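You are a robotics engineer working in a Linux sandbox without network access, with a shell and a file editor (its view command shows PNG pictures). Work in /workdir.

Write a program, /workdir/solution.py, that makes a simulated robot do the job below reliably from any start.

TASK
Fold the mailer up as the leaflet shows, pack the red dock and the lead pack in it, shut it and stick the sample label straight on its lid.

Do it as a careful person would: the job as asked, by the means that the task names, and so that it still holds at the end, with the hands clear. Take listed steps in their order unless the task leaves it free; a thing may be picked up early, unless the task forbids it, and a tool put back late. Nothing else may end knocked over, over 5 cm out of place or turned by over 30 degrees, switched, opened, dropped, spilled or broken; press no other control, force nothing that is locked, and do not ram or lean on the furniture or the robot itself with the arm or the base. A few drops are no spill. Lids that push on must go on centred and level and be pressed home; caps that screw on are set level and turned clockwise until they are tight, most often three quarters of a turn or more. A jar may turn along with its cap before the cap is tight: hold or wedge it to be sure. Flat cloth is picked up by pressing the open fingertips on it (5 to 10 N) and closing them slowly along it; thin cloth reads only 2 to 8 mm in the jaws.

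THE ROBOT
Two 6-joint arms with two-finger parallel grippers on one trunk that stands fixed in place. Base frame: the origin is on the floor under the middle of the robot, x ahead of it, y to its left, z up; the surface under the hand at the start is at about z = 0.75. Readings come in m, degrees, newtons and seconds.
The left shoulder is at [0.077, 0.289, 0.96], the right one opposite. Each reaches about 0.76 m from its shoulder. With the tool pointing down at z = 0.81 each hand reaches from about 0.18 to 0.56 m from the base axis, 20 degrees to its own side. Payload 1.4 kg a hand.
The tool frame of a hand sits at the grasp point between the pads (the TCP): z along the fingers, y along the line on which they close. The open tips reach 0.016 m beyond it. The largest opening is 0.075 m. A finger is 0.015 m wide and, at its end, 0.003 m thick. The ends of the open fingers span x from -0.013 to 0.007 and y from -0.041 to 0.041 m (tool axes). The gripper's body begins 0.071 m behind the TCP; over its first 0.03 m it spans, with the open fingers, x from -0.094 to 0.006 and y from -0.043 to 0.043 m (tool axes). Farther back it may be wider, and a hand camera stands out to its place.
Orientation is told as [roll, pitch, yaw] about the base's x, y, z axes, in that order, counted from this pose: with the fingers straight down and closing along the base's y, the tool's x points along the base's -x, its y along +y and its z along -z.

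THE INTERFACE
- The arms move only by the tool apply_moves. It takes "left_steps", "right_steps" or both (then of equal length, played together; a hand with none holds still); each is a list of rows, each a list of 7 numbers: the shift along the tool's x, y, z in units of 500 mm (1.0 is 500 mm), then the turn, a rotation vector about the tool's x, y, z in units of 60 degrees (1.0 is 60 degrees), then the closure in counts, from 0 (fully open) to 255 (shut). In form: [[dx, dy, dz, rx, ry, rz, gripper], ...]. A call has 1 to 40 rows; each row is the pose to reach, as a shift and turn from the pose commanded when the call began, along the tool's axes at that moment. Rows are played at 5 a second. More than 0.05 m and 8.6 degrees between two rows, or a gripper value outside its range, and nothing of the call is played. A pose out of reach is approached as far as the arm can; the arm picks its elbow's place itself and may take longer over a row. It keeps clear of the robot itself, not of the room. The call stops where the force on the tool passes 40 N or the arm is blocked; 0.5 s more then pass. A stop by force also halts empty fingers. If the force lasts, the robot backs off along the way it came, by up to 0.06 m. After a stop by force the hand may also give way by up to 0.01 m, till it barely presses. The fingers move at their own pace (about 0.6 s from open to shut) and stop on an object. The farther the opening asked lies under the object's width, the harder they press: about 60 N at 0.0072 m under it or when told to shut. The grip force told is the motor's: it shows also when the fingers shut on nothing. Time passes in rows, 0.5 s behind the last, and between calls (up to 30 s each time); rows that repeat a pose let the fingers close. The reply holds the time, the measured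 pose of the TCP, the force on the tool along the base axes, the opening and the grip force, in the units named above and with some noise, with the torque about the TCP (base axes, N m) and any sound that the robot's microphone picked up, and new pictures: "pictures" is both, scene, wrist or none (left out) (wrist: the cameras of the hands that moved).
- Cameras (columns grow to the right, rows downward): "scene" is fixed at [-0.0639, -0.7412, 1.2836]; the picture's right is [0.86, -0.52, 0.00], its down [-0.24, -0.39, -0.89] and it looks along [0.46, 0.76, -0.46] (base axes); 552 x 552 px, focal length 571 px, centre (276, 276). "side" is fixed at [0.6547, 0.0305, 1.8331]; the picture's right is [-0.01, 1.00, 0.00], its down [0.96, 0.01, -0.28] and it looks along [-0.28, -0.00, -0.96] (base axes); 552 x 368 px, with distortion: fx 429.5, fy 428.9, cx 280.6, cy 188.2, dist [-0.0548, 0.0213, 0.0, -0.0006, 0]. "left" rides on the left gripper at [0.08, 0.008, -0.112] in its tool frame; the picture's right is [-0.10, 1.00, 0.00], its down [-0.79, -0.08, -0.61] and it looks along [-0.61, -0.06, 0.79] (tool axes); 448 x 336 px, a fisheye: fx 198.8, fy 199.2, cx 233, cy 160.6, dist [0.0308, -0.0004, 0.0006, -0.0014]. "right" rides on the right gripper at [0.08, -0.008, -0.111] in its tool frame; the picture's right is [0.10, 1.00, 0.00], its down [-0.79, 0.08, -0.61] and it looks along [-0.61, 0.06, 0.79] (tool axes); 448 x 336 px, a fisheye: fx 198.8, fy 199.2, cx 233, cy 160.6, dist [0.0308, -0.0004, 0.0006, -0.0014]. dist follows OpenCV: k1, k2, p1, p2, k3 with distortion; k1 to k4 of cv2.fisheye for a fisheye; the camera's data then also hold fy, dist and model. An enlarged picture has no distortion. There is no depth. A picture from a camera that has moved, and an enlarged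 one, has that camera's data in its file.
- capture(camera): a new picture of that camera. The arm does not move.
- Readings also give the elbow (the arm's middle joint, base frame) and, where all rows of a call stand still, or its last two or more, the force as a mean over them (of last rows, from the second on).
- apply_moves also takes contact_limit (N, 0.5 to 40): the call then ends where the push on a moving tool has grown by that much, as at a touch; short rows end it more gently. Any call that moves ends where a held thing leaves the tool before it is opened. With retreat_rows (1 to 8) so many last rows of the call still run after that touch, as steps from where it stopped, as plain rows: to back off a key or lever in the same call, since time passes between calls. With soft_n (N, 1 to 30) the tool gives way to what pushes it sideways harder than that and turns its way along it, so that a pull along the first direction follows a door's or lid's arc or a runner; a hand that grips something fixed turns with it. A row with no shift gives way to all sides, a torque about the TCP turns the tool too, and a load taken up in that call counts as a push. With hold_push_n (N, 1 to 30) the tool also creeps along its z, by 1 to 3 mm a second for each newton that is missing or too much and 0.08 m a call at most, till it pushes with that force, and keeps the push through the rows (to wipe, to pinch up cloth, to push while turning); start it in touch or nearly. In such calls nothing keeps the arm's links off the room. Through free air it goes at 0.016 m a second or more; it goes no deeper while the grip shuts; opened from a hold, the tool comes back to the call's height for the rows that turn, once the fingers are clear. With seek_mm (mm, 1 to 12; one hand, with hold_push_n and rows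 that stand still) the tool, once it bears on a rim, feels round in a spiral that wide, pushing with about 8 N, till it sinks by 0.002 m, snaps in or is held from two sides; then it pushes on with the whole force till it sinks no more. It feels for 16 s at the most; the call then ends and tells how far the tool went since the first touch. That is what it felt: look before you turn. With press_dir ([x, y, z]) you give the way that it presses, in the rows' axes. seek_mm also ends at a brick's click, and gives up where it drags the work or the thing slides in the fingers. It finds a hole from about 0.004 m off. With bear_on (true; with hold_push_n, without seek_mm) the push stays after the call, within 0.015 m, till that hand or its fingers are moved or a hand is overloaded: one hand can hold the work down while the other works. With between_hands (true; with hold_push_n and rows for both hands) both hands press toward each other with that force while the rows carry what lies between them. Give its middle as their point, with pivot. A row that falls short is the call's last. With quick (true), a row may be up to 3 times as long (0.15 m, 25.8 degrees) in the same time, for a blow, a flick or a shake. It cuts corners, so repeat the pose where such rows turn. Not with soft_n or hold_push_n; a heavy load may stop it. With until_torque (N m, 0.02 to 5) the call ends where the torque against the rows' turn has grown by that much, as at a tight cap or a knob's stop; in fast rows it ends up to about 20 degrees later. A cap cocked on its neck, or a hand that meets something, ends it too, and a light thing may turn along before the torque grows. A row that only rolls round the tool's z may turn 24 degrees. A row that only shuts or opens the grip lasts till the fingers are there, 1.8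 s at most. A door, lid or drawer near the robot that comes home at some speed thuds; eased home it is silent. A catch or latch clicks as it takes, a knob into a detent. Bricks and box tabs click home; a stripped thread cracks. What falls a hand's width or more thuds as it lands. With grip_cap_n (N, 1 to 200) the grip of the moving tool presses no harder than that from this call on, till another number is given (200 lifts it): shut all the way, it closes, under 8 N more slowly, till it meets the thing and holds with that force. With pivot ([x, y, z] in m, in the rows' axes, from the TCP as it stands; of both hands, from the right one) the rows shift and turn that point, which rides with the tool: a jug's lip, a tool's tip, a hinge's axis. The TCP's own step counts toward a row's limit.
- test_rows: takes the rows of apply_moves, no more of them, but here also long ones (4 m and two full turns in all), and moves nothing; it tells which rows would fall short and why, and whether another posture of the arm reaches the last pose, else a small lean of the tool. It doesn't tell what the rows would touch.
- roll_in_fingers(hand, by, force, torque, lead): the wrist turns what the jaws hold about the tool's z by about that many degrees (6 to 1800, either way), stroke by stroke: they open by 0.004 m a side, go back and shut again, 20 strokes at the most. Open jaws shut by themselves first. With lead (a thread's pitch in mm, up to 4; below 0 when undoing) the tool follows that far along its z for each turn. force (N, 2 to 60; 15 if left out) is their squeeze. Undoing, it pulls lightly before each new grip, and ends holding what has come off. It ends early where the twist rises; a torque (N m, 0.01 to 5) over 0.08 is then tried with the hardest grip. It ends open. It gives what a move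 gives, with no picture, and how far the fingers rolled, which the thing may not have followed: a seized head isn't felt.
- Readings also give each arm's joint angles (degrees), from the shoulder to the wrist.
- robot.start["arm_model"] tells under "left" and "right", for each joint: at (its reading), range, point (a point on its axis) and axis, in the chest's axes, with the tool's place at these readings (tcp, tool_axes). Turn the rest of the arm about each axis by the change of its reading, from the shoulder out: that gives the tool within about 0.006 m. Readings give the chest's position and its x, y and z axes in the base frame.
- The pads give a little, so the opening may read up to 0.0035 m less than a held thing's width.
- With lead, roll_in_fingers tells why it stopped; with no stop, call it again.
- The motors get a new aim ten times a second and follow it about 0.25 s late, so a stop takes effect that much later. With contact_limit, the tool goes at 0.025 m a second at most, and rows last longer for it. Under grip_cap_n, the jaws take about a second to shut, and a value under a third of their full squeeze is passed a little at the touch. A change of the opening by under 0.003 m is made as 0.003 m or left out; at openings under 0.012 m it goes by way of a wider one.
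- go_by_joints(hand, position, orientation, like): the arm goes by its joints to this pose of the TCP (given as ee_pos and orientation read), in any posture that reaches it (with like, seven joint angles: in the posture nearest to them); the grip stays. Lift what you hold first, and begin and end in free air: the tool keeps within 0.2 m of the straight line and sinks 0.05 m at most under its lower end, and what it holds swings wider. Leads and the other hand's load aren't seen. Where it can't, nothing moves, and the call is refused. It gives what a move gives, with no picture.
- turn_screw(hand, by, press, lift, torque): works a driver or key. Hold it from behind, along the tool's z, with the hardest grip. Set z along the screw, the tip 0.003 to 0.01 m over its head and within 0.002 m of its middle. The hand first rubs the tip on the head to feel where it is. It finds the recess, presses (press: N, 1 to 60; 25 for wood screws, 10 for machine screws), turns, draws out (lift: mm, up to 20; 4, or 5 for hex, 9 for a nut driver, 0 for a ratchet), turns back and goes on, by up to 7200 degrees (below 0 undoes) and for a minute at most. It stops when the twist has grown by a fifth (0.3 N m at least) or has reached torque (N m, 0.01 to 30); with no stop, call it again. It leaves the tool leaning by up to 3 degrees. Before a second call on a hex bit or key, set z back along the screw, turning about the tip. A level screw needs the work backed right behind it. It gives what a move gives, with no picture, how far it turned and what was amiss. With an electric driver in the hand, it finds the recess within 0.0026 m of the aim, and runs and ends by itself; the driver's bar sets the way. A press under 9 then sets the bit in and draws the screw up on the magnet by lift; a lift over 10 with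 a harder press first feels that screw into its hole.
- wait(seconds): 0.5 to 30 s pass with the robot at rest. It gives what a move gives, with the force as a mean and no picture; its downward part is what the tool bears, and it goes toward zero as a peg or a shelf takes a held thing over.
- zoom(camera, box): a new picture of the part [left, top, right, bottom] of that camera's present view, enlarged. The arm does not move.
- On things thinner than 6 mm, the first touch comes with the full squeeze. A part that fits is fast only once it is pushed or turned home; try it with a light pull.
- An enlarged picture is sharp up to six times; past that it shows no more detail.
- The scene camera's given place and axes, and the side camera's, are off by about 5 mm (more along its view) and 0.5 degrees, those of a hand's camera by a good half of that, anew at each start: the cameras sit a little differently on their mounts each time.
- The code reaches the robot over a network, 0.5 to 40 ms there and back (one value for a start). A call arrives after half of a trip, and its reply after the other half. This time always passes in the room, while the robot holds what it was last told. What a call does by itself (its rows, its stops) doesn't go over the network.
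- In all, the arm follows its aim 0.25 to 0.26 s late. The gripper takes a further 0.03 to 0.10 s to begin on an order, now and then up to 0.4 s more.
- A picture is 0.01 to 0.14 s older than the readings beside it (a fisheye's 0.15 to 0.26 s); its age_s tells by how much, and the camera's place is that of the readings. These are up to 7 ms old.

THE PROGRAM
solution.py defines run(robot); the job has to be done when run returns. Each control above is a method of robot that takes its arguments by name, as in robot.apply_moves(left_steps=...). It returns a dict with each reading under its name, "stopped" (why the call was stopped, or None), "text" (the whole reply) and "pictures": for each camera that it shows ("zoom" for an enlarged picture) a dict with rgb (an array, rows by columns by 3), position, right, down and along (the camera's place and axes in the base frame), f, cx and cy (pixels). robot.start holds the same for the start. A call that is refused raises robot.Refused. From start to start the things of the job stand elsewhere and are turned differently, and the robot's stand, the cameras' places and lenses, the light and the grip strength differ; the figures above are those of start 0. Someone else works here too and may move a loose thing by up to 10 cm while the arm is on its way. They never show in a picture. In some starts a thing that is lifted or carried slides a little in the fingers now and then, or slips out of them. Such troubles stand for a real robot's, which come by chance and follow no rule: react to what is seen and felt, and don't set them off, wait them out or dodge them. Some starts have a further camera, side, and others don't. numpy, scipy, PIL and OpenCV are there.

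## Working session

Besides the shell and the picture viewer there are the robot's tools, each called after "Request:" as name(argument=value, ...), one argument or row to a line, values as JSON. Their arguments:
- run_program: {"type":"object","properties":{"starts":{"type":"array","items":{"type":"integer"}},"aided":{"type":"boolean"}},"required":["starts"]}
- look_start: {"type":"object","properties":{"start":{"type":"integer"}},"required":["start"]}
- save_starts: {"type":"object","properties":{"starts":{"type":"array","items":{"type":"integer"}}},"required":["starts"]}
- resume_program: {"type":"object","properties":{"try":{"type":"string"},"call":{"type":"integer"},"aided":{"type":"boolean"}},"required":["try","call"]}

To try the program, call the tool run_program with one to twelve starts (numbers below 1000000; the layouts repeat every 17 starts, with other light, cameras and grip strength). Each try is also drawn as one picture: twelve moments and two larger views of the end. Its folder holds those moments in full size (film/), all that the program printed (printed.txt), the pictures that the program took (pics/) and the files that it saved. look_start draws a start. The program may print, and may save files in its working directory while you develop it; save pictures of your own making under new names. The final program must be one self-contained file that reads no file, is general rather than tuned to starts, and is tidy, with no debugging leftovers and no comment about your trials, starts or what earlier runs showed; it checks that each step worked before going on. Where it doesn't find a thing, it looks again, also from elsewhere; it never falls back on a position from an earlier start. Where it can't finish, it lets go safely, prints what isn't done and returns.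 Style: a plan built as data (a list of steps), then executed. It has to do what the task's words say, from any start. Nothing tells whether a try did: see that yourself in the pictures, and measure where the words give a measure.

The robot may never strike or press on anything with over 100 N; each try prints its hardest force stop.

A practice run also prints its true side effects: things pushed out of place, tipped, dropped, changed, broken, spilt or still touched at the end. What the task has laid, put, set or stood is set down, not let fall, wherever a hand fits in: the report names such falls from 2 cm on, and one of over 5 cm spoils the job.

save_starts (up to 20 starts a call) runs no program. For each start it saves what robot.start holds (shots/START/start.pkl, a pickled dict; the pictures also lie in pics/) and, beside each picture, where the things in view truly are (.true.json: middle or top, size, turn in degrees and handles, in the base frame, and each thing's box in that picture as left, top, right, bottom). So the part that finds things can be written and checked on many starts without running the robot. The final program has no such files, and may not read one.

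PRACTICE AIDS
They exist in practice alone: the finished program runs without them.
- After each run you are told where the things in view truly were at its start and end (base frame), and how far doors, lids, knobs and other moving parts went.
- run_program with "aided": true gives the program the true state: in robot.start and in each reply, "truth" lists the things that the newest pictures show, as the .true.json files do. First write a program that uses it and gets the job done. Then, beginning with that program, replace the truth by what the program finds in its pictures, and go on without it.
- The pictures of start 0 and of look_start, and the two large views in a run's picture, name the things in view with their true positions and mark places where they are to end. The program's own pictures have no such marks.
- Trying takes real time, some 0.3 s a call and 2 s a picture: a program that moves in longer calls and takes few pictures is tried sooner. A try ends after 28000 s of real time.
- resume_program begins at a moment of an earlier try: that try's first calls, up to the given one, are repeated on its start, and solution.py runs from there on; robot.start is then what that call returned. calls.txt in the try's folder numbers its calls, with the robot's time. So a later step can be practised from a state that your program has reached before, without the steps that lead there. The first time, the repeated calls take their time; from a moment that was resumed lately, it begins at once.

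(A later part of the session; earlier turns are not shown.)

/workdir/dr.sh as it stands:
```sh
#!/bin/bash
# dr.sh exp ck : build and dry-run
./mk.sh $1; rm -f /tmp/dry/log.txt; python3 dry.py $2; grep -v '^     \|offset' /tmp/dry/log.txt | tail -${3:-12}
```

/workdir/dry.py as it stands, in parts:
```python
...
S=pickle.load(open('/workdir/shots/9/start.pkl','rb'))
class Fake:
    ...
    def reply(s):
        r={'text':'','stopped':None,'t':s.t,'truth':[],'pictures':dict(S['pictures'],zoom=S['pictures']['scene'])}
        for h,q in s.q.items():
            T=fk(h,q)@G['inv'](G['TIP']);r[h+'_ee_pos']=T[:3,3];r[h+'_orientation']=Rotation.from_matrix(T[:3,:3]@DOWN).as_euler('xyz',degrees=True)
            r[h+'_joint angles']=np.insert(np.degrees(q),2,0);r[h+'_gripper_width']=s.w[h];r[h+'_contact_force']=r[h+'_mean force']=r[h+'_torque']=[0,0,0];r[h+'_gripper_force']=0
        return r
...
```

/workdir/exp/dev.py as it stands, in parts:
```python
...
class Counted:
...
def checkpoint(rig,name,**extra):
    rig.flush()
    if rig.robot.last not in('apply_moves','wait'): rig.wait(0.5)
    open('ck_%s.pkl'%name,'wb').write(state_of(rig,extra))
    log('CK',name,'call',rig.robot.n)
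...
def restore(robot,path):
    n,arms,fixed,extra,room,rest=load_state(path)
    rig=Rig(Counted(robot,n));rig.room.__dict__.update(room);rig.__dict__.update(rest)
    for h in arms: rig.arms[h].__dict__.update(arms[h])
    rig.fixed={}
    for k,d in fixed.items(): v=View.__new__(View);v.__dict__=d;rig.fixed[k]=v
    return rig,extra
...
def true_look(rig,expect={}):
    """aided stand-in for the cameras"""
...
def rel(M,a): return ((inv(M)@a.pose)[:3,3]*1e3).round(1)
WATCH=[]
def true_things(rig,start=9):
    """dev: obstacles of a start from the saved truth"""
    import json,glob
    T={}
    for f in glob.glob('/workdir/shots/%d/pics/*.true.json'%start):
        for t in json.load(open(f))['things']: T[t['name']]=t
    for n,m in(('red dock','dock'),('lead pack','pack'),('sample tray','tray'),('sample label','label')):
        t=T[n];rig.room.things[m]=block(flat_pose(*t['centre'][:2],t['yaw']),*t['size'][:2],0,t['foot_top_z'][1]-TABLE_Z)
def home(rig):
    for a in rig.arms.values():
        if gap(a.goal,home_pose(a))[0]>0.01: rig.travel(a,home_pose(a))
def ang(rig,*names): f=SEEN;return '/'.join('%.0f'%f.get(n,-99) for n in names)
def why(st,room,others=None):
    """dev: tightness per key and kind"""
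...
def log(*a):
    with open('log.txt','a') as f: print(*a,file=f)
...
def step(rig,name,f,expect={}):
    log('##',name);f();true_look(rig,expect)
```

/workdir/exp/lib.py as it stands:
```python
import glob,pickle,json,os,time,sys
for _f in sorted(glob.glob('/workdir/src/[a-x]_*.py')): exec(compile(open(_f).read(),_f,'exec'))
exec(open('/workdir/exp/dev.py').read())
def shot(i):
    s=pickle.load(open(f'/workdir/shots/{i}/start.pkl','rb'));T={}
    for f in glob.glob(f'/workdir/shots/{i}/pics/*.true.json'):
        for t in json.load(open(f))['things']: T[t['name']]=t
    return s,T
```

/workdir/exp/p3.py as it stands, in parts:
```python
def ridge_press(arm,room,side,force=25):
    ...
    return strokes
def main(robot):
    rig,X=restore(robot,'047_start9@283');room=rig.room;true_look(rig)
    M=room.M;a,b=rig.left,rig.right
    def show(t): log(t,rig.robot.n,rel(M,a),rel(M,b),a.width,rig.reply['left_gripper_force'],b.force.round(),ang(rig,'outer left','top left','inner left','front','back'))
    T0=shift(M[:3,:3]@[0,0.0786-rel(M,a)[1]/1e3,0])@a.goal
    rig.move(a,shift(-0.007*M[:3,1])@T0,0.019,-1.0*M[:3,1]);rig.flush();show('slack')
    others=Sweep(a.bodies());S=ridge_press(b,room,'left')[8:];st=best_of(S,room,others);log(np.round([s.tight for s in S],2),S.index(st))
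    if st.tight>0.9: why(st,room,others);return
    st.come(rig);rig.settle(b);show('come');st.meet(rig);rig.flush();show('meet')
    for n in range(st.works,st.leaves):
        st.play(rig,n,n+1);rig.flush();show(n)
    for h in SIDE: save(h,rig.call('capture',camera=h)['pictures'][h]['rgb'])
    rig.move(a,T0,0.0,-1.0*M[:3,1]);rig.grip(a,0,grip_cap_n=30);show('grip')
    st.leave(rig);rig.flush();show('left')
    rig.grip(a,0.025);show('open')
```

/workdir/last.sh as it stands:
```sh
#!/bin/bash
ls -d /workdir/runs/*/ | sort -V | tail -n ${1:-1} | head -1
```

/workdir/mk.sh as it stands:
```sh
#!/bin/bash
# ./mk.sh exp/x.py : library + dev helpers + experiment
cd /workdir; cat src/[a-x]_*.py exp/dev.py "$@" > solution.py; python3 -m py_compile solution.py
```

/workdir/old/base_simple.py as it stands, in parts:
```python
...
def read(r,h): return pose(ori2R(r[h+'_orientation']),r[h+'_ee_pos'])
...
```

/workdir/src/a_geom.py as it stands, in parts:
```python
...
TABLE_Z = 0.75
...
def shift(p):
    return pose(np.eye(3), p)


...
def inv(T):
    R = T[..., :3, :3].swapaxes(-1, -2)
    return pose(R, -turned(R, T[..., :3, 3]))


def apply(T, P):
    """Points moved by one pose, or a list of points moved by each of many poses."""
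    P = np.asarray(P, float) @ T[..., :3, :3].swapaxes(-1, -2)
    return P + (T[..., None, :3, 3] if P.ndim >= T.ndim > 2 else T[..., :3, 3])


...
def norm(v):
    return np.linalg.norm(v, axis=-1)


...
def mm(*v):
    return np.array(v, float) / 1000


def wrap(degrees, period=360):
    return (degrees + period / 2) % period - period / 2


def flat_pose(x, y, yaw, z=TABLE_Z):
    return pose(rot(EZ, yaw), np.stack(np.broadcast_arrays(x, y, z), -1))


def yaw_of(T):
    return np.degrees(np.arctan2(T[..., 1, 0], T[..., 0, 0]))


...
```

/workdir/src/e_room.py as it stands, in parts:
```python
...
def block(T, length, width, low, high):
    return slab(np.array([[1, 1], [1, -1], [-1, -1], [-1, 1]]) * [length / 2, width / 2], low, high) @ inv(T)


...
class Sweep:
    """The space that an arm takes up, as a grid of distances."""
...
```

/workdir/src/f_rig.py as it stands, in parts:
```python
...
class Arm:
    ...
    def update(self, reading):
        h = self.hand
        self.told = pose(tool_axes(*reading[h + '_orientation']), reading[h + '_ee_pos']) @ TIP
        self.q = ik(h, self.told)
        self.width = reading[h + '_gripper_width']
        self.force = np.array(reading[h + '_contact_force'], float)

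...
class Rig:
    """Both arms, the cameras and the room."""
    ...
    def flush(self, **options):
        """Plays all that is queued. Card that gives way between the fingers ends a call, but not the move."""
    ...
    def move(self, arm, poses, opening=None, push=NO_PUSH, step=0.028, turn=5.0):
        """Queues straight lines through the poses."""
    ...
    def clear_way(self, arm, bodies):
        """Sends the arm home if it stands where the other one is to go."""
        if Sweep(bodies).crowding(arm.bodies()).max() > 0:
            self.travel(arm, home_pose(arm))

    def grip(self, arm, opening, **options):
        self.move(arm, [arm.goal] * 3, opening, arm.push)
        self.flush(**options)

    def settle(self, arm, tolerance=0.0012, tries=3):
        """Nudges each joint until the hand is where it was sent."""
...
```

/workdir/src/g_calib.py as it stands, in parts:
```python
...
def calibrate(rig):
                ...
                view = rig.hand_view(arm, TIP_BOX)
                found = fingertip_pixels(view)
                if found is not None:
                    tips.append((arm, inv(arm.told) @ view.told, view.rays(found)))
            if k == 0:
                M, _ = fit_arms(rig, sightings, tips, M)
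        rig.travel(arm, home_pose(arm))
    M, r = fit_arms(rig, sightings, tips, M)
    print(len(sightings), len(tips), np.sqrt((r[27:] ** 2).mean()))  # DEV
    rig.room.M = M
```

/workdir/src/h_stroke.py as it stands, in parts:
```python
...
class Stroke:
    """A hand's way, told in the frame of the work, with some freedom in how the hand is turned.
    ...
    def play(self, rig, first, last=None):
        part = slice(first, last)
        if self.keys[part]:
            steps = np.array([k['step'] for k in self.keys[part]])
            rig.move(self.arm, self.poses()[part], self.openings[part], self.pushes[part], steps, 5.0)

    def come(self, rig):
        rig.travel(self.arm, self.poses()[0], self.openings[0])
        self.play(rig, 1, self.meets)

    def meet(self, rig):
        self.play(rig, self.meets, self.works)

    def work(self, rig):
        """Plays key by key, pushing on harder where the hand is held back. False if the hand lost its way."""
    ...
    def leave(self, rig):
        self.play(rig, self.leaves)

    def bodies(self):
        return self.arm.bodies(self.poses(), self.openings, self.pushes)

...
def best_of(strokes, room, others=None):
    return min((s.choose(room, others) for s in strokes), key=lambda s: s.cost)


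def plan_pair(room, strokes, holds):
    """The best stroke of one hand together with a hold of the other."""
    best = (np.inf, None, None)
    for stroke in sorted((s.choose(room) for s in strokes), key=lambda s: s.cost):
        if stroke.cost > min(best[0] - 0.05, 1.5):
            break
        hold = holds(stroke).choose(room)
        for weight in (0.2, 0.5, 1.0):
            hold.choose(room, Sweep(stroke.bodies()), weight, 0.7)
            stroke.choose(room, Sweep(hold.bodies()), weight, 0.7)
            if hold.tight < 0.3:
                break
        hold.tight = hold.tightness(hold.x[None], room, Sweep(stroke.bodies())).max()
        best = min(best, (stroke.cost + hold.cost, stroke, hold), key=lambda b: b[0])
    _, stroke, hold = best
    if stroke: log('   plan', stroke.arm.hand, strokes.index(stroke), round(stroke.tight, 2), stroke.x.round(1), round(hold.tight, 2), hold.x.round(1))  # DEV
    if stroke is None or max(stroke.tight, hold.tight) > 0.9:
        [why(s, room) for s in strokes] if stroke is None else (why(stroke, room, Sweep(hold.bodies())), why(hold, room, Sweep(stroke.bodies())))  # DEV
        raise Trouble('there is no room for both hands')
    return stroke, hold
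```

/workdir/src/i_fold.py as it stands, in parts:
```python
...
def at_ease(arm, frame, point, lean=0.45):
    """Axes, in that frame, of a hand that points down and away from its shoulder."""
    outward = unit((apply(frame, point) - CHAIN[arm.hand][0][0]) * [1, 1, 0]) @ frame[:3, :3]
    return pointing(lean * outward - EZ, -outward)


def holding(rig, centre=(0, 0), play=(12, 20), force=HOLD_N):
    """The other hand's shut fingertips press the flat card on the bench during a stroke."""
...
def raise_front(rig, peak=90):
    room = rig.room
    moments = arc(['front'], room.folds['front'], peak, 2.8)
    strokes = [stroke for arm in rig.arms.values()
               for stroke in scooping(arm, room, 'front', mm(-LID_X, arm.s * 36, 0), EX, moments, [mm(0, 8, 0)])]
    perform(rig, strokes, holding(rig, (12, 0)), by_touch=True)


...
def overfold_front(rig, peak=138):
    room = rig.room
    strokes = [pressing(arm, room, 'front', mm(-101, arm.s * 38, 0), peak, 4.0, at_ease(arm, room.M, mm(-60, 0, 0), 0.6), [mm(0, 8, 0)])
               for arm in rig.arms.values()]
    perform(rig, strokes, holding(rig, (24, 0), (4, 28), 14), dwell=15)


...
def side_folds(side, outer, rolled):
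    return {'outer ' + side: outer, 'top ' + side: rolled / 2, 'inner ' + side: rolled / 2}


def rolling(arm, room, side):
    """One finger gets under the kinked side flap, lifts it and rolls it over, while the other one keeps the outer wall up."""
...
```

Request:
resume_program(
  try="048_start9",
  call=299,
  aided=true,
)

```text
start 9: the program ran to its end; ended at 603 s after 10 calls; force stops 0; side effects: none; picture: runs/049_start9/film.png
truly, at the start (base frame, m): mailer middle [0.413, 0.03, 0.751], turned -87.0 degrees; red dock middle [0.404, -0.253, 0.779], turned 143.0 degrees; mailer inside top [0.417, 0.03, 0.752], turned -87.0 degrees; lead pack middle [0.344, -0.325, 0.765], turned 137.0 degrees; sample label middle [0.396, 0.39, 0.825], turned -60.0 degrees; mailer right inner wall middle [0.423, -0.15, 0.751], turned to -0.1 degrees (shut 90.0, open 0.0); sample tray middle [0.375, -0.288, 0.757], turned 140.0 degrees; mailer right wall top middle [0.421, -0.117, 0.751], turned to -0.1 degrees (shut 90.0, open 0.0); mailer right front ear middle [0.337, -0.075, 0.751], turned to 0.0 degrees (shut 90.0, open 0.0); mailer right outer wall middle [0.419, -0.083, 0.751], turned to 0.1 degrees (shut 90.0, open 0.0); mailer left front ear middle [0.327, 0.127, 0.751], turned to 0.0 degrees (shut 90.0, open 0.0); mailer front wall middle [0.331, 0.026, 0.751], turned to 0.0 degrees (shut 90.0, open 0.0); mailer right back ear middle [0.5, -0.066, 0.751], turned to -0.0 degrees (shut 90.0, open 0.0); mailer left outer wall middle [0.407, 0.143, 0.751], turned to 0.0 degrees (shut 90.0, open 0.0); mailer left wall top middle [0.406, 0.177, 0.751], turned to -0.0 degrees (shut 90.0, open 0.0); mailer left inner wall middle [0.404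, 0.211, 0.751], turned to -0.0 degrees (shut 90.0, open 0.0)
truly, at the end (base frame, m): mailer middle [0.393, 0.051, 0.751], turned -89.0 degrees; red dock middle [0.4, -0.252, 0.778], turned 145.0 degrees; mailer inside top [0.397, 0.051, 0.752], turned -89.0 degrees; lead pack middle [0.342, -0.325, 0.764], turned 139.0 degrees; sample label middle [0.396, 0.39, 0.825], turned -60.0 degrees; mailer right inner wall middle [0.397, -0.128, 0.761], turned to 18.2 degrees (shut 90.0, open 0.0); mailer front wall middle [0.336, 0.05, 0.782], turned to 80.4 degrees (shut 90.0, open 0.0); mailer left inner wall middle [0.39, 0.143, 0.816], turned to 72.9 degrees (shut 90.0, open 0.0); mailer left front ear middle [0.356, 0.133, 0.785], turned to 79.5 degrees (shut 90.0, open 0.0); mailer right wall top middle [0.396, -0.096, 0.751], turned to 0.0 degrees (shut 90.0, open 0.0); mailer left outer wall middle [0.39, 0.152, 0.776], turned to 51.1 degrees (shut 90.0, open 0.0); mailer right front ear middle [0.339, -0.051, 0.781], turned to -1.0 degrees (shut 90.0, open 0.0); mailer back wall middle [0.459, 0.053, 0.779], turned to 60.9 degrees (shut 90.0, open 0.0); mailer left back ear middle [0.438, 0.138, 0.788], turned to 71.8 degrees (shut 90.0, open 0.0); mailer right outer wall middle [0.396, -0.062, 0.751], turned to -0.0 degrees (shut 90.0, open 0.0); mailer left wall top middle [0.39, 0.172, 0.803], turned to 37.2 degrees (shut 90.0, open 0.0)
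truly, parts that move: mailer right inner wall turns from 90 (shut) to 0 (open) degrees: -0.1 at the start, -0.1 to 43.6 on the way, 18.2 at the end; mailer right wall top turns from 90 (shut) to 0 (open) degrees: -0.1 at the start, -0.1 to 13.6 on the way, 0 at the end; mailer right front ear turns from 90 (shut) to 0 (open) degrees: 0 at the start, -1 to 0 on the way, -1 at the end; mailer right outer wall turns from 90 (shut) to 0 (open) degrees: 0.1 at the start, 0 to 2.1 on the way, -0 at the end; mailer left front ear turns from 90 (shut) to 0 (open) degrees: 0 at the start, 0 to 89.8 on the way, 79.5 at the end; mailer front wall turns from 90 (shut) to 0 (open) degrees: 0 at the start, 0 to 80.4 on the way, 80.4 at the end; mailer right back ear turns from 90 (shut) to 0 (open) degrees: -0 at the start, -0.8 to -0 on the way, -0.8 at the end; mailer left outer wall turns from 90 (shut) to 0 (open) degrees: 0 at the start, 0 to 89.8 on the way, 51.1 at the end
```

```bash
cd /workdir; cat $(./last.sh)/log.txt | cut -c1-200
```

```text
== t581 back=61 BEL=89 front=80 FEL=89 IL=107 lid=-49 OL=89 TL=55 WL=38 M [401.  42.] 2.7
== t585 back=61 BEL=72 front=80 FEL=80 IL=73 lid=-49 OL=51 TL=37 WL=38 M [398.  50.] 1.3
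## kink
   plan right 0 0.0 [0. 0. 0. 0. 0.] 0.0 [ 0.2 -0.1 -0.  -0.2 -0. ]
   offset [-0.2  0.7  0.3]
     4 @304 [0. 1. 5.] [0.] 2/2 [6 6]  w 50 50
     5 @305 [ 0. -1.  0.] [1.6] 13/14 [13 13]  w 51 50
     6 @306 [ 0. -1. -0.] [1.6] 14/26 [15 24]  w 51 50
     7 @307 [ 0. -1.  1.] [1.4] 10/44 [14 40]  w 50 50
== t604 back=61 BEL=72 front=80 FEL=80 IL=73 IR=18 lid=-49 OL=51 TL=37 WL=38 M [398.  50.] 1.4
CK kinkright call 309
## roll
   plan right 0 0.97 [ 1.9 -0.  -1.  -0.7  2.3] 1.01 [-0.6 -0.5  0.9 -0.9 -0.4]
why right [ 1.9 -0.  -1.  -0.7  2.3]
  key 1 room 0.9 ball19@[  -0. -227.   15.] strain 0.0  other 0.0
  key 2 room 0.8 ball29@[ -10. -256.   57.] strain 0.0  other 0.0
  key 9 room 0.0  strain 0.0  other 0.5
  key 16 room 0.0  strain 0.0  other 1.0
why left [-0.6 -0.5  0.9 -0.9 -0.4]
  key 1 room 0.8 ball18@[-54.  43.  78.] strain 0.0  other 0.6
  key 2 room 1.0 ball53@[-62.  62.  86.] strain 0.0  other 0.8
  key 3 room 1.0 ball53@[-62.  62.  86.] strain 0.0  other 0.8
  key 4 room 1.0 ball53@[-62.  62.  86.] strain 0.0  other 0.8
  key 5 room 1.0 ball53@[-62.  62.  86.] strain 0.0  other 0.8
  key 6 room 1.0 ball53@[-62.  62.  86.] strain 0.0  other 0.8
  key 7 room 1.0 ball53@[-62.  62.  86.] strain 0.0  other 0.8
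"solution.py", line 1347, in <lambda>
    step(rig,'roll',lambda:roll_side(rig,side))
  File "solution.py", line 1209, in roll_side
    perform(rig, [rolling(rig.arms[side], rig.room, side)], holding(rig, (0, -SIDE[side] * 35), (5, 12), 14), dwell=2)
  File "solution.py", line 1032, in perform
    stroke, hold = plan_pair(rig.room, strokes, holds)
  File "solution.py", line 994, in plan_pair
    raise Trouble('there is no room for both hands')
<run_path>.Trouble: there is no room for both hands
```

```bash
cd /workdir && python3 - <<'E'
s=open('exp/p3.py').read()
s=s[:s.index('def main')]+'''def main(robot):
    rig,X=restore(robot,'049_start9@309');room=rig.room;true_look(rig)
    M=room.M;b,a=rig.left,rig.right;side='right';room.folds.update(side_folds('left',20,100))
    def show(t): log(t,rig.robot.n,rel(M,a),rel(M,b),a.width,rig.reply['right_gripper_force'],b.force.round(),ang(rig,'outer right','top right','inner right','front','back'))
    st=rolling(a,room,side);del st.keys[st.leaves-1:];st=Stroke(a,M,(st.keys[:2],st.keys[2:4],st.keys[4:],[dict(st.keys[-1],back=0.09)]),[np.degrees(f) for f in st.freedom],st.touching,st.slide,st.reach)
    st,hold=plan_pair(room,[st],holding(rig,(0,35),(5,12),14))
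    rig.clear_way(a,hold.bodies());hold.come(rig);hold.meet(rig);st.come(rig);rig.settle(a,0.0025,2);st.meet(rig)
    if not st.work(rig): return
    hold.leave(rig);rig.flush();show('rolled');room.folds.update({'outer right':90,'top right':50,'inner right':115})
    T0=shift(M[:3,:3]@[0,-a.opening/2+0.003,0])@a.goal
    if LASTM[0] is not None: M=room.M=LASTM[0]@rig.tfix
    others=Sweep(a.bodies());S=ridge_press(b,room,side)[8:];st=best_of(S,room,others);log(np.round([s.tight for s in S],2),S.index(st))
    if st.tight>0.9: why(st,room,others);return
    st.come(rig);rig.settle(b);show('come');st.meet(rig);rig.flush();show('meet')
    for n in range(st.works,st.leaves):
        st.play(rig,n,n+1);rig.flush();show(n)
    rig.move(a,T0,0.0,1.0*M[:3,1]);rig.grip(a,0,grip_cap_n=30);show('grip')
    st.leave(rig);rig.flush();show('left')
    rig.grip(a,0.025);show('open')
'''
open('exp/p5.py','w').write(s)
E
sed -i 's/max(stroke.tight, hold.tight) > 0.9/max(stroke.tight, hold.tight) > 1.0/' src/h_stroke.py
./dr.sh exp/p5.py 049_start9@309 14 | cut -c1-150
```

```text
dry ok, t=0 
why right [-2.7 -1.1 -0.9  0.9 -2.1]
  key 2 room 1.6 ball24@[ -13. -231.   15.] strain 0.0  other 0.0
  key 3 room 0.8 ball40@[-155. -257.   26.] strain 0.0  other 0.0
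Traceback (most recent call last):
  File "solution.py", line 1320, in run
    try: main(robot)
  File "solution.py", line 1341, in main
    st,hold=plan_pair(room,[st],holding(rig,(0,35),(5,12),14))
  File "solution.py", line 994, in plan_pair
    raise Trouble('there is no room for both hands')
sol.Trouble: there is no room for both hands
```

```bash
cd /workdir && sed -i "s/side='right';room.folds.update/side='right';room.things={k:v@shift([0,0.015,0]) for k,v in room.things.items()};room.folds.update/" exp/p5.py; ./dr.sh exp/p5.py 049_start9@309 14 | cut -c1-150
```

```text
dry ok, t=36 
   plan right 0 0.22 [ 0.2 -0.6 -0.8 -0.3 -0.2] 0.23 [-0.3 -0.3 -0.9 -0.1  0.1]
rolled 321 [ -2.9 -74.4  28.6] [-8.7 67.2 63.3] 0.024560464305623184 0 [0. 0. 0.] -99/-99/-99/-99/-99
[1.55 0.84 1.54 1.49 1.73 0.89 2.11 1.56] 1
come 325 [ -2.9 -74.4  28.6] [ 42.2 -88.7  74.5] 0.024560464305623184 0 [0. 0. 0.] -99/-99/-99/-99/-99
meet 326 [ -2.9 -74.4  28.6] [ 42.6 -88.9  66.9] 0.024560464305623184 0 [0. 0. 0.] -99/-99/-99/-99/-99
3 327 [ -2.9 -74.4  28.6] [ 42.6 -88.9  66.9] 0.024560464305623184 0 [0. 0. 0.] -99/-99/-99/-99/-99
4 328 [ -2.9 -74.4  28.6] [ 42.6 -88.9  66.9] 0.024560464305623184 0 [0. 0. 0.] -99/-99/-99/-99/-99
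5 329 [ -2.9 -74.4  28.6] [ 42.6 -88.9  66.9] 0.024560464305623184 0 [0. 0. 0.] -99/-99/-99/-99/-99
6 330 [ -2.9 -74.4  28.6] [ 42.6 -88.9  66.9] 0.024560464305623184 0 [0. 0. 0.] -99/-99/-99/-99/-99
grip 331 [ -3.4 -83.5  27.7] [ 42.6 -88.9  66.9] 0.0 0 [0. 0. 0.] -99/-99/-99/-99/-99
left 332 [ -3.4 -83.5  27.7] [ 40.5 -56.8  91.6] 0.0 0 [0. 0. 0.] -99/-99/-99/-99/-99
open 333 [ -3.4 -83.5  27.6] [ 40.5 -56.8  91.6] 0.025 0 [0. 0. 0.] -99/-99/-99/-99/-99
```

Request:
resume_program(
  try="049_start9",
  call=309,
  aided=true,
)

```text
start 9: the program ran to its end; ended at 646 s after 28 calls; force stops 0; side effects: none; picture: runs/050_start9/film.png
truly, at the start (base frame, m): mailer middle [0.413, 0.03, 0.751], turned -87.0 degrees; red dock middle [0.404, -0.253, 0.779], turned 143.0 degrees; mailer inside top [0.417, 0.03, 0.752], turned -87.0 degrees; lead pack middle [0.344, -0.325, 0.765], turned 137.0 degrees; sample label middle [0.396, 0.39, 0.825], turned -60.0 degrees; mailer right inner wall middle [0.423, -0.15, 0.751], turned to -0.1 degrees (shut 90.0, open 0.0); sample tray middle [0.375, -0.288, 0.757], turned 140.0 degrees; mailer right wall top middle [0.421, -0.117, 0.751], turned to -0.1 degrees (shut 90.0, open 0.0); mailer right front ear middle [0.337, -0.075, 0.751], turned to 0.0 degrees (shut 90.0, open 0.0); mailer right outer wall middle [0.419, -0.083, 0.751], turned to 0.1 degrees (shut 90.0, open 0.0); mailer left front ear middle [0.327, 0.127, 0.751], turned to 0.0 degrees (shut 90.0, open 0.0); mailer front wall middle [0.331, 0.026, 0.751], turned to 0.0 degrees (shut 90.0, open 0.0); mailer right back ear middle [0.5, -0.066, 0.751], turned to -0.0 degrees (shut 90.0, open 0.0); mailer left outer wall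 middle [0.407, 0.143, 0.751], turned to 0.0 degrees (shut 90.0, open 0.0); mailer left wall top middle [0.406, 0.177, 0.751], turned to -0.0 degrees (shut 90.0, open 0.0); mailer left inner wall middle [0.404, 0.211, 0.751], turned to -0.0 degrees (shut 90.0, open 0.0)
truly, at the end (base frame, m): mailer middle [0.4, 0.063, 0.752], turned -92.0 degrees; red dock middle [0.407, -0.252, 0.778], turned 142.0 degrees; mailer inside top [0.404, 0.063, 0.753], turned -92.0 degrees; lead pack middle [0.346, -0.322, 0.764], turned 136.0 degrees; sample label middle [0.396, 0.39, 0.825], turned -60.0 degrees; mailer right outer wall middle [0.397, -0.05, 0.752], turned to 0.0 degrees (shut 90.0, open 0.0); mailer right front ear middle [0.342, -0.036, 0.783], turned to -1.0 degrees (shut 90.0, open 0.0); mailer right wall top middle [0.396, -0.084, 0.752], turned to 0.5 degrees (shut 90.0, open 0.0); mailer right back ear middle [0.473, -0.04, 0.768], turned to -0.8 degrees (shut 90.0, open 0.0); mailer back wall middle [0.477, 0.061, 0.769], turned to 35.1 degrees (shut 90.0, open 0.0); mailer right inner wall middle [0.395, -0.113, 0.768], turned to 29.7 degrees (shut 90.0, open 0.0); mailer front wall middle [0.345, 0.065, 0.784], turned to 81.6 degrees (shut 90.0, open 0.0); mailer lid middle [0.552, 0.059, 0.775], turned to -47.3 degrees (shut 90.0, open 0.0); mailer left back ear middle [0.466, 0.147, 0.786], turned to 71.7 degrees (shut 90.0, open 0.0); mailer right lid wing middle [0.55, -0.037, 0.775], turned to 0.1 degrees (shut 90.0, open 0.0); mailer left front ear middle [0.368, 0.149, 0.786], turned to 73.1 degrees (shut 90.0, open 0.0)
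truly, parts that move: mailer right inner wall turns from 90 (shut) to 0 (open) degrees: -0.1 at the start, -0.1 to 43.6 on the way, 29.7 at the end; mailer right wall top turns from 90 (shut) to 0 (open) degrees: -0.1 at the start, -0.4 to 13.6 on the way, 0.5 at the end; mailer right front ear turns from 90 (shut) to 0 (open) degrees: 0 at the start, -1 to 0 on the way, -1 at the end; mailer right outer wall turns from 90 (shut) to 0 (open) degrees: 0.1 at the start, 0 to 2.2 on the way, 0 at the end; mailer left front ear turns from 90 (shut) to 0 (open) degrees: 0 at the start, 0 to 116 on the way, 73.1 at the end; mailer front wall turns from 90 (shut) to 0 (open) degrees: 0 at the start, 0 to 82 on the way, 81.6 at the end; mailer right back ear turns from 90 (shut) to 0 (open) degrees: -0 at the start, -0.8 to -0 on the way, -0.8 at the end; mailer left outer wall turns from 90 (shut) to 0 (open) degrees: 0 at the start, 0 to 89.3 on the way, 40 at the end
```

```bash
cd /workdir; cat $(./last.sh)/log.txt | cut -c1-200
```

```text
== t604 back=61 BEL=72 front=80 FEL=80 IL=73 IR=18 lid=-49 OL=51 TL=37 WL=38 M [398.  50.] 1.4
   plan right 0 0.02 [-0.2 -0.3 -0.4 -0.4 -0.1] 0.17 [-0.4  0.1 -0.7 -0.2 -0.3]
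     4 @314 [-0.  1.  2.] [0. 0.] 2/11/43 [ 4. 31. 31.]  w 0 0
     5 @315 [ 3. -2.  3.] [0.1 0.4] 0/-0/38 [24. 31. 31.]  w 0 0
     6 @316 [-1. -2.  0.] [-0.7  1.3] 0/-0/30 [48. 31. 31.]  w 0 0
     7 @317 [1. 4. 3.] [-1.1  1.6] 0/-0/30 [68. 33. 33.]  w 47 47
     8 @318 [2. 4. 3.] [-0.7  2. ] 0/-0/30 [77. 39. 39.]  w 52 52
     9 @319 [1. 4. 1.] [-0.4  2.6] 0/-0/30 [78. 50. 50.]  w 52 51
     10 @320 [ 3.  5. -0.] [0.  2.6] 0/-0/30 [79. 61. 61.]  w 45 45
     11 @321 [ -1.  -0. -12.] [0.8 2.2] 0/-0/30 [81. 71. 71.]  w 37 38
     12 @322 [ -3.  -8. -14.] [ 1.6 -1.4] 0/-0/30 [85. 80. 80.]  w 24 25
     12 @323 [ -3.  -9. -13.] [ 1.6 -5. ] 0/-0/30 [85. 80. 80.]  w 24 25
     12 @324 [ -3. -10. -13.] [ 1.4 -5. ] 0/-0/30 [85. 80. 80.]  w 24 25
rolled 325 [-16.7 -71.8   5.7] [-6.4 63.2 60.7] 0.0241 0.1 [ 0. -1. -0.] -0/0/30/80/63
[1.01 0.56 1.19 1.39 1.44 0.52 1.65 1.38] 1
come 329 [-19.3 -84.7   5.7] [ 41.5 -88.9  67. ] 0.0241 0.2 [ 4.  1. -4.] -0/0/30/80/63
meet 330 [-19.3 -84.7   5.7] [ 40.6 -88.6  61.3] 0.0241 0.1 [-2.  1.  1.] -0/0/30/80/63
3 331 [-19.3 -84.7   5.7] [ 39.7 -82.6  38.5] 0.0241 0.0 [-3.  0.  1.] -0/0/30/80/53
4 332 [-19.3 -84.7   5.7] [ 39.9 -73.9  14.4] 0.0241 0.3 [ 1. -0.  4.] -0/0/30/81/36
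5 333 [-19.2 -84.7   5.7] [ 41.4 -64.8   0.1] 0.0241 0.6 [-0.  2.  9.] -0/0/30/82/27
6 334 [-19.2 -84.7   5.7] [ 41.2 -64.1  -1.9] 0.0241 0.4 [-3.  2. 17.] -0/0/30/82/26
grip 335 [ -6.1 -86.   26.1] [ 41.1 -64.   -1.8] 0.0 4.2 [-0.  3. 17.] 0/0/30/82/26
left 336 [ -6.1 -86.   26.1] [ 38.2 -54.3  82.8] 0.0 4.2 [ 3. -1. -1.] 0/0/30/82/35
open 337 [ -6.2 -86.1  26.1] [ 36.8 -54.2  84.1] 0.0246 0.1 [ 0. -1. -2.] 0/0/30/82/35
```

```bash
cd /workdir
sed -i 's/max(stroke.tight, hold.tight) > 1.0/max(stroke.tight, hold.tight) > 0.9/' src/h_stroke.py
python3 - <<'E'
p='exp/dev.py';s=open(p).read()
a=s.index("def true_things(");b=s.index("def home(")
s=s[:a]+'''def layout(i):
    import json,glob
    return {t['name']:t for f in glob.glob('/workdir/shots/%d/pics/*.true.json'%i) for t in json.load(open(f))['things']}
def true_things(rig):
    """dev: obstacles of a start from the saved truth"""
    L=[layout(i) for i in range(17)]
    T=min(L,key=lambda T:norm(rig.room.M[:2,3]-T['mailer']['centre'][:2])+0.002*abs(yaw_of(rig.room.M)-T['mailer']['yaw']-90) if 'mailer' in T else 9)
    for n,m in(('red dock','dock'),('lead pack','pack'),('sample tray','tray'),('sample label','label')):
        if n in T: t=T[n];rig.room.things[m]=block(flat_pose(*t['centre'][:2],t['yaw']),*t['size'][:2],0,t['foot_top_z'][1]-TABLE_Z)
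'''+s[b:]
open(p,'w').write(s)
p='src/g_calib.py';s=open(p).read()
s=s.replace("    print(len(sightings)","    log('cal', len(sightings)")
open(p,'w').write(s)
p='src/i_fold.py';s=open(p).read()
s=s.replace("holding(rig, (24, 0), (4, 28), 14), dwell=15","holding(rig, (32, 0), (4, 28), 14), dwell=15").replace("peak, 4.0, at_ease(arm, room.M, mm(-60","peak, 2.8, at_ease(arm, room.M, mm(-60")
open(p,'w').write(s)
E
cat > exp/k0.py <<'E'
def main(robot):
    rig=Rig(Counted(robot));room=rig.room
    calibrate(rig);true_things(rig);true_look(rig);checkpoint(rig,'cal')
    for k in range(4):
        step(rig,'front',lambda:raise_front(rig),{'front':45})
        if room.folds['front']>35: break
    WATCH[:]=['front ear left']
    step(rig,'over',lambda:overfold_front(rig,165))
E
python3 - <<'E'
exec(open('/workdir/exp/lib.py').read())
for i in range(17):
    T=layout(i);m=T.get('mailer');M=flat_pose(*m['centre'][:2],m['yaw']+90)
    print(i,m['centre'][:2],m['yaw']+90,*[(n[-4:],(apply(inv(M),T[n]['centre'])[:2]*1e3).round().tolist(),round(wrap(T[n]['yaw']-m['yaw']-90))) for n in('sample tray','sample label') if n in T])
E
./mk.sh exp/k0.py
```

```text
0 [0.377, 0.041] -16.0 ('tray', [1.0, -334.0], -93) ('abel', [9.0, 293.0], -54)
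1 [0.475, 0.033] -56.0 ('tray', [243.0, -267.0], 140) ('abel', [-240.0, 265.0], -82)
2 [0.443, -0.197] 17.0 ('tray', [-166.0, -204.0], 14) ('abel', [210.0, 339.0], -126)
3 [0.385, 0.051] -3.0 ('abel', [-53.0, 359.0], -109)
4 [0.376, 0.038] -18.0 ('tray', [109.0, -300.0], 21) ('abel', [-192.0, 334.0], -81)
5 [0.398, 0.147] 14.0 ('abel', [-38.0, 348.0], -74)
6 [0.362, 0.04] 31.0 ('tray', [-122.0, -246.0], 173) ('abel', [182.0, 357.0], -143)
7 [0.453, 0.157] -12.0 ('tray', [103.0, -366.0], 41) ('abel', [-53.0, 285.0], -45)
8 [0.282, -0.112] -20.0 ('abel', [33.0, 368.0], -92)
9 [0.413, 0.03] 3.0 ('tray', [-55.0, -316.0], 137) ('abel', [2.0, 360.0], -63)
10 [0.288, 0.114] 28.0 ('abel', [108.0, 352.0], -119)
11 [0.299, -0.054] -28.0 ('tray', [176.0, -256.0], -47) ('abel', [-27.0, 317.0], -52)
12 [0.405, 0.094] -18.0 ('abel', [-116.0, 379.0], -66)
13 [0.408, 0.088] -9.0 ('tray', [54.0, -366.0], -63) ('abel', [-152.0, 285.0], -43)
14 [0.462, 0.049] -36.0 ('abel', [-186.0, 283.0], -81)
15 [0.344, 0.068] 16.0 ('abel', [117.0, 262.0], -117)
16 [0.261, 0.347] 31.0 ('abel', [-50.0, 333.0], -63)
```

Request:
run_program(
  starts=[26,0,2,3],
  aided=true,
)

```text
start 26: the program ran to its end; ended at 114 s after 65 calls; force stops 0; side effects: none; picture: runs/051_start26/film.png
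truly, at the start (base frame, m): mailer middle [0.413, 0.03, 0.751], turned -87.0 degrees; red dock middle [0.404, -0.253, 0.779], turned 143.0 degrees; mailer inside top [0.417, 0.031, 0.752], turned -87.0 degrees; lead pack middle [0.344, -0.325, 0.765], turned 137.0 degrees; sample label middle [0.396, 0.39, 0.825], turned -60.0 degrees; mailer right front ear middle [0.337, -0.075, 0.751], turned to 0.0 degrees (shut 90.0, open 0.0); mailer right wall top middle [0.421, -0.117, 0.751], turned to -0.1 degrees (shut 90.0, open 0.0); mailer right outer wall middle [0.419, -0.083, 0.751], turned to 0.1 degrees (shut 90.0, open 0.0); mailer right inner wall middle [0.423, -0.15, 0.751], turned to -0.1 degrees (shut 90.0, open 0.0); mailer front wall middle [0.331, 0.026, 0.751], turned to 0.0 degrees (shut 90.0, open 0.0); mailer left front ear middle [0.327, 0.127, 0.751], turned to 0.0 degrees (shut 90.0, open 0.0); sample tray middle [0.375, -0.288, 0.757], turned 140.0 degrees; mailer right back ear middle [0.5, -0.066, 0.751], turned to -0.0 degrees (shut 90.0, open 0.0); mailer left outer wall middle [0.407, 0.143, 0.751], turned to 0.0 degrees (shut 90.0, open 0.0); mailer left wall top middle [0.406, 0.177, 0.751], turned to -0.0 degrees (shut 90.0, open 0.0); mailer back wall middle [0.496, 0.035, 0.751], turned to -0.0 degrees (shut 90.0, open 0.0)
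truly, at the end (base frame, m): mailer middle [0.414, 0.03, 0.751], turned -87.0 degrees; red dock middle [0.404, -0.253, 0.779], turned 143.0 degrees; mailer inside top [0.418, 0.03, 0.752], turned -87.0 degrees; lead pack middle [0.344, -0.325, 0.765], turned 137.0 degrees; sample label middle [0.396, 0.39, 0.825], turned -60.0 degrees; mailer left front ear middle [0.346, 0.121, 0.783], turned to -45.0 degrees (shut 90.0, open 0.0); mailer back wall middle [0.497, 0.035, 0.751], turned to 0.0 degrees (shut 90.0, open 0.0); mailer right back ear middle [0.5, -0.066, 0.751], turned to 0.0 degrees (shut 90.0, open 0.0); mailer right outer wall middle [0.419, -0.083, 0.751], turned to 0.1 degrees (shut 90.0, open 0.0); mailer front wall middle [0.367, 0.028, 0.782], turned to 98.2 degrees (shut 90.0, open 0.0); mailer right front ear middle [0.356, -0.067, 0.783], turned to -45.0 degrees (shut 90.0, open 0.0); mailer right wall top middle [0.421, -0.117, 0.751], turned to -0.1 degrees (shut 90.0, open 0.0); mailer left outer wall middle [0.408, 0.143, 0.751], turned to 0.0 degrees (shut 90.0, open 0.0); mailer lid middle [0.578, 0.039, 0.751], turned to -0.0 degrees (shut 90.0, open 0.0); mailer right lid wing middle [0.584, -0.057, 0.751], turned to -0.0 degrees (shut 90.0, open 0.0); mailer right inner wall middle [0.423, -0.15, 0.751], turned to -0.1 degrees (shut 90.0, open 0.0)
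truly, parts that move: mailer right front ear turns from 90 (shut) to 0 (open) degrees: 0 at the start, -78.6 to 0 on the way, -45 at the end; mailer right wall top turns from 90 (shut) to 0 (open) degrees: -0.1 at the start, -0.1 to -0.1 on the way, -0.1 at the end; mailer right outer wall turns from 90 (shut) to 0 (open) degrees: 0.1 at the start, 0.1 to 0.1 on the way, 0.1 at the end; mailer right inner wall turns from 90 (shut) to 0 (open) degrees: -0.1 at the start, -0.1 to -0.1 on the way, -0.1 at the end; mailer front wall turns from 90 (shut) to 0 (open) degrees: 0 at the start, 0 to 163.8 on the way, 98.2 at the end; mailer left front ear turns from 90 (shut) to 0 (open) degrees: 0 at the start, -78.6 to 0 on the way, -45 at the end; mailer right back ear turns from 90 (shut) to 0 (open) degrees: -0 at the start, -0 to -0 on the way, 0 at the end; mailer left outer wall turns from 90 (shut) to 0 (open) degrees: 0 at the start, 0 to 0 on the way, 0 at the end

start 0: the program ran to its end; ended at 119 s after 66 calls; force stops 0; side effects: none; picture: runs/051_start0/film.png
truly, at the start (base frame, m): mailer middle [0.377, 0.041, 0.751], turned -106.0 degrees; red dock middle [0.244, -0.265, 0.778], turned -106.0 degrees; mailer inside top [0.381, 0.04, 0.752], turned -106.0 degrees; lead pack middle [0.332, -0.296, 0.764], turned -112.0 degrees; sample label middle [0.466, 0.32, 0.825], turned -70.0 degrees; mailer right inner wall middle [0.327, -0.133, 0.751], turned to -0.0 degrees (shut 90.0, open 0.0); mailer right wall top middle [0.336, -0.1, 0.751], turned to -0.0 degrees (shut 90.0, open 0.0); mailer right outer wall middle [0.346, -0.067, 0.751], turned to -0.0 degrees (shut 90.0, open 0.0); mailer right front ear middle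 [0.271, -0.033, 0.751], turned to -0.0 degrees (shut 90.0, open 0.0); mailer left front ear middle [0.326, 0.161, 0.751], turned to -0.0 degrees (shut 90.0, open 0.0); mailer front wall middle [0.297, 0.064, 0.751], turned to 0.0 degrees (shut 90.0, open 0.0); mailer right back ear middle [0.427, -0.078, 0.751], turned to 0.0 degrees (shut 90.0, open 0.0); mailer left outer wall middle [0.407, 0.15, 0.751], turned to -0.0 degrees (shut 90.0, open 0.0); sample tray middle [0.286, -0.28, 0.756], turned -109.0 degrees; mailer left wall top middle [0.417, 0.183, 0.751], turned to -0.0 degrees (shut 90.0, open 0.0); mailer left inner wall middle [0.426, 0.215, 0.751], turned to -0.0 degrees (shut 90.0, open 0.0)
truly, at the end (base frame, m): mailer middle [0.377, 0.042, 0.751], turned -106.0 degrees; red dock middle [0.244, -0.265, 0.778], turned -106.0 degrees; mailer inside top [0.381, 0.041, 0.752], turned -106.0 degrees; lead pack middle [0.332, -0.296, 0.764], turned -112.0 degrees; sample label middle [0.466, 0.32, 0.825], turned -70.0 degrees; mailer left front ear middle [0.343, 0.149, 0.783], turned to -44.9 degrees (shut 90.0, open 0.0); mailer back wall middle [0.457, 0.019, 0.751], turned to 0.0 degrees (shut 90.0, open 0.0); mailer right back ear middle [0.428, -0.078, 0.751], turned to 0.0 degrees (shut 90.0, open 0.0); mailer right outer wall middle [0.346, -0.067, 0.751], turned to 0.0 degrees (shut 90.0, open 0.0); mailer front wall middle [0.332, 0.054, 0.782], turned to 98.2 degrees (shut 90.0, open 0.0); mailer lid middle [0.536, -0.003, 0.751], turned to -0.0 degrees (shut 90.0, open 0.0); mailer right lid wing middle [0.51, -0.096, 0.751], turned to 0.0 degrees (shut 90.0, open 0.0); mailer right wall top middle [0.337, -0.1, 0.751], turned to -0.0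 degrees (shut 90.0, open 0.0); mailer right front ear middle [0.291, -0.032, 0.783], turned to -44.9 degrees (shut 90.0, open 0.0); mailer left outer wall middle [0.408, 0.15, 0.751], turned to 0.0 degrees (shut 90.0, open 0.0); mailer left back ear middle [0.483, 0.116, 0.751], turned to 0.0 degrees (shut 90.0, open 0.0)
truly, parts that move: mailer right inner wall turns from 90 (shut) to 0 (open) degrees: -0 at the start, -0 to -0 on the way, -0 at the end; mailer right wall top turns from 90 (shut) to 0 (open) degrees: -0 at the start, -0 to -0 on the way, -0 at the end; mailer right outer wall turns from 90 (shut) to 0 (open) degrees: -0 at the start, -0 to -0 on the way, 0 at the end; mailer right front ear turns from 90 (shut) to 0 (open) degrees: -0 at the start, -78.5 to -0 on the way, -44.9 at the end; mailer left front ear turns from 90 (shut) to 0 (open) degrees: -0 at the start, -78.5 to -0 on the way, -44.9 at the end; mailer front wall turns from 90 (shut) to 0 (open) degrees: 0 at the start, 0 to 163.7 on the way, 98.2 at the end; mailer right back ear turns from 90 (shut) to 0 (open) degrees: 0 at the start, 0 to 0 on the way, 0 at the end; mailer left outer wall turns from 90 (shut) to 0 (open) degrees: -0 at the start, -0 to -0 on the way, 0 at the end

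start 2: the program ran to its end; ended at 118 s after 65 calls; force stops 0; side effects: none; picture: runs/051_start2/film.png
truly, at the start (base frame, m): mailer middle [0.443, -0.197, 0.751], turned -73.0 degrees; red dock middle [0.367, -0.479, 0.778], turned 34.0 degrees; mailer inside top [0.447, -0.195, 0.752], turned -73.0 degrees; lead pack middle [0.319, -0.4, 0.764], turned 28.0 degrees; sample label middle [0.545, 0.189, 0.825], turned -109.0 degrees; mailer left inner wall middle [0.391, -0.023, 0.751], turned to -0.0 degrees (shut 90.0, open 0.0); mailer left front ear middle [0.336, -0.124, 0.751], turned to -0.0 degrees (shut 90.0, open 0.0); mailer left wall top middle [0.401, -0.056, 0.751], turned to -0.0 degrees (shut 90.0, open 0.0); mailer left outer wall middle [0.411, -0.088, 0.751], turned to -0.0 degrees (shut 90.0, open 0.0); sample tray middle [0.344, -0.441, 0.756], turned 31.0 degrees; mailer right front ear middle [0.395, -0.317, 0.751], turned to -0.0 degrees (shut 90.0, open 0.0); mailer front wall middle [0.364, -0.221, 0.751], turned to 0.0 degrees (shut 90.0, open 0.0); mailer left back ear middle [0.492, -0.077, 0.751], turned to 0.0 degrees (shut 90.0, open 0.0); mailer right outer wall middle [0.476, -0.305, 0.751], turned to -0.0 degrees (shut 90.0, open 0.0); mailer right wall top middle [0.486, -0.338, 0.751], turned to -0.0 degrees (shut 90.0, open 0.0); mailer right inner wall middle [0.496, -0.37, 0.751], turned to -0.0 degrees (shut 90.0, open 0.0)
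truly, at the end (base frame, m): mailer middle [0.443, -0.196, 0.751], turned -73.0 degrees; red dock middle [0.367, -0.479, 0.778], turned 34.0 degrees; mailer inside top [0.447, -0.195, 0.752], turned -73.0 degrees; lead pack middle [0.319, -0.4, 0.764], turned 28.0 degrees; sample label middle [0.545, 0.189, 0.825], turned -109.0 degrees; mailer left front ear middle [0.356, -0.123, 0.783], turned to -42.7 degrees (shut 90.0, open 0.0); mailer front wall middle [0.398, -0.209, 0.782], turned to 97.4 degrees (shut 90.0, open 0.0); mailer back wall middle [0.523, -0.172, 0.751], turned to 0.0 degrees (shut 90.0, open 0.0); mailer right outer wall middle [0.476, -0.304, 0.751], turned to 0.0 degrees (shut 90.0, open 0.0); mailer right front ear middle [0.411, -0.305, 0.783], turned to -42.7 degrees (shut 90.0, open 0.0); mailer right back ear middle [0.55, -0.269, 0.751], turned to 0.0 degrees (shut 90.0, open 0.0); mailer left outer wall middle [0.41, -0.088, 0.751], turned to 0.0 degrees (shut 90.0, open 0.0); mailer right wall top middle [0.486, -0.337, 0.751], turned to -0.0 degrees (shut 90.0, open 0.0); mailer left wall top middle [0.4, -0.055, 0.751], turned to -0.0 degrees (shut 90.0, open 0.0); mailer lid middle [0.601, -0.148, 0.751], turned to -0.0 degrees (shut 90.0, open 0.0); mailer left inner wall middle [0.391, -0.023, 0.751], turned to -0.0 degrees (shut 90.0, open 0.0)
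truly, parts that move: mailer left inner wall turns from 90 (shut) to 0 (open) degrees: -0 at the start, -0 to -0 on the way, -0 at the end; mailer left front ear turns from 90 (shut) to 0 (open) degrees: -0 at the start, -75 to -0 on the way, -42.7 at the end; mailer left wall top turns from 90 (shut) to 0 (open) degrees: -0 at the start, -0 to -0 on the way, -0 at the end; mailer left outer wall turns from 90 (shut) to 0 (open) degrees: -0 at the start, -0 to -0 on the way, 0 at the end; mailer right front ear turns from 90 (shut) to 0 (open) degrees: -0 at the start, -75 to -0 on the way, -42.7 at the end; mailer front wall turns from 90 (shut) to 0 (open) degrees: 0 at the start, 0 to 162.5 on the way, 97.4 at the end; mailer left back ear turns from 90 (shut) to 0 (open) degrees: 0 at the start, 0 to 0 on the way, 0 at the end; mailer right outer wall turns from 90 (shut) to 0 (open) degrees: -0 at the start, -0 to -0 on the way, 0 at the end

start 3: the program ran to its end; ended at 121 s after 67 calls; force stops 0; side effects: none; picture: runs/051_start3/film.png
truly, at the start (base frame, m): mailer middle [0.385, 0.051, 0.751], turned -93.0 degrees; red dock middle [0.487, -0.235, 0.778], turned 164.0 degrees; mailer inside top [0.389, 0.05, 0.752], turned -93.0 degrees; lead pack middle [0.457, -0.323, 0.764], turned 158.0 degrees; sample label middle [0.351, 0.412, 0.825], turned -112.0 degrees; mailer left front ear middle [0.31, 0.156, 0.751], turned to -0.0 degrees (shut 90.0, open 0.0); mailer front wall middle [0.303, 0.055, 0.751], turned to 0.0 degrees (shut 90.0, open 0.0); mailer left outer wall middle [0.391, 0.163, 0.751], turned to -0.0 degrees (shut 90.0, open 0.0); mailer left wall top middle [0.393, 0.198, 0.751], turned to -0.0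 degrees (shut 90.0, open 0.0); mailer left inner wall middle [0.395, 0.231, 0.751], turned to -0.0 degrees (shut 90.0, open 0.0); mailer right front ear middle [0.298, -0.046, 0.751], turned to -0.0 degrees (shut 90.0, open 0.0); mailer left back ear middle [0.472, 0.147, 0.751], turned to 0.0 degrees (shut 90.0, open 0.0); mailer back wall middle [0.468, 0.046, 0.751], turned to -0.0 degrees (shut 90.0, open 0.0); mailer right outer wall middle [0.379, -0.062, 0.751], turned to -0.0 degrees (shut 90.0, open 0.0); mailer right wall top middle [0.377, -0.097, 0.751], turned to -0.0 degrees (shut 90.0, open 0.0); mailer right back ear middle [0.461, -0.055, 0.751], turned to 0.0 degrees (shut 90.0, open 0.0)
truly, at the end (base frame, m): mailer middle [0.385, 0.051, 0.751], turned -93.0 degrees; red dock middle [0.487, -0.235, 0.778], turned 164.0 degrees; mailer inside top [0.389, 0.05, 0.752], turned -93.0 degrees; lead pack middle [0.457, -0.323, 0.764], turned 158.0 degrees; sample label middle [0.351, 0.412, 0.825], turned -112.0 degrees; mailer left back ear middle [0.472, 0.147, 0.751], turned to 0.0 degrees (shut 90.0, open 0.0); mailer right front ear middle [0.318, -0.04, 0.783], turned to -45.2 degrees (shut 90.0, open 0.0); mailer left outer wall middle [0.392, 0.163, 0.751], turned to 0.0 degrees (shut 90.0, open 0.0); mailer back wall middle [0.468, 0.046, 0.751], turned to 0.0 degrees (shut 90.0, open 0.0); mailer front wall middle [0.339, 0.053, 0.782], turned to 98.3 degrees (shut 90.0, open 0.0); mailer left wall top middle [0.394, 0.198, 0.751], turned to -0.0 degrees (shut 90.0, open 0.0); mailer left front ear middle [0.328, 0.148, 0.783], turned to -45.2 degrees (shut 90.0, open 0.0); mailer left lid wing middle [0.556, 0.138, 0.751], turned to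 0.0 degrees (shut 90.0, open 0.0); mailer left inner wall middle [0.396, 0.231, 0.751], turned to -0.0 degrees (shut 90.0, open 0.0); mailer right outer wall middle [0.379, -0.062, 0.751], turned to 0.0 degrees (shut 90.0, open 0.0); mailer lid middle [0.55, 0.041, 0.751], turned to -0.0 degrees (shut 90.0, open 0.0)
truly, parts that move: mailer left front ear turns from 90 (shut) to 0 (open) degrees: -0 at the start, -78.8 to -0 on the way, -45.2 at the end; mailer front wall turns from 90 (shut) to 0 (open) degrees: 0 at the start, 0 to 163.8 on the way, 98.3 at the end; mailer left outer wall turns from 90 (shut) to 0 (open) degrees: -0 at the start, -0 to -0 on the way, 0 at the end; mailer left wall top turns from 90 (shut) to 0 (open) degrees: -0 at the start, -0 to -0 on the way, -0 at the end; mailer left inner wall turns from 90 (shut) to 0 (open) degrees: -0 at the start, -0 to -0 on the way, -0 at the end; mailer right front ear turns from 90 (shut) to 0 (open) degrees: -0 at the start, -78.8 to -0 on the way, -45.2 at the end; mailer left back ear turns from 90 (shut) to 0 (open) degrees: 0 at the start, 0 to 0 on the way, 0 at the end; mailer back wall turns from 90 (shut) to 0 (open) degrees: -0 at the start, -0 to -0 on the way, 0 at the end
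```

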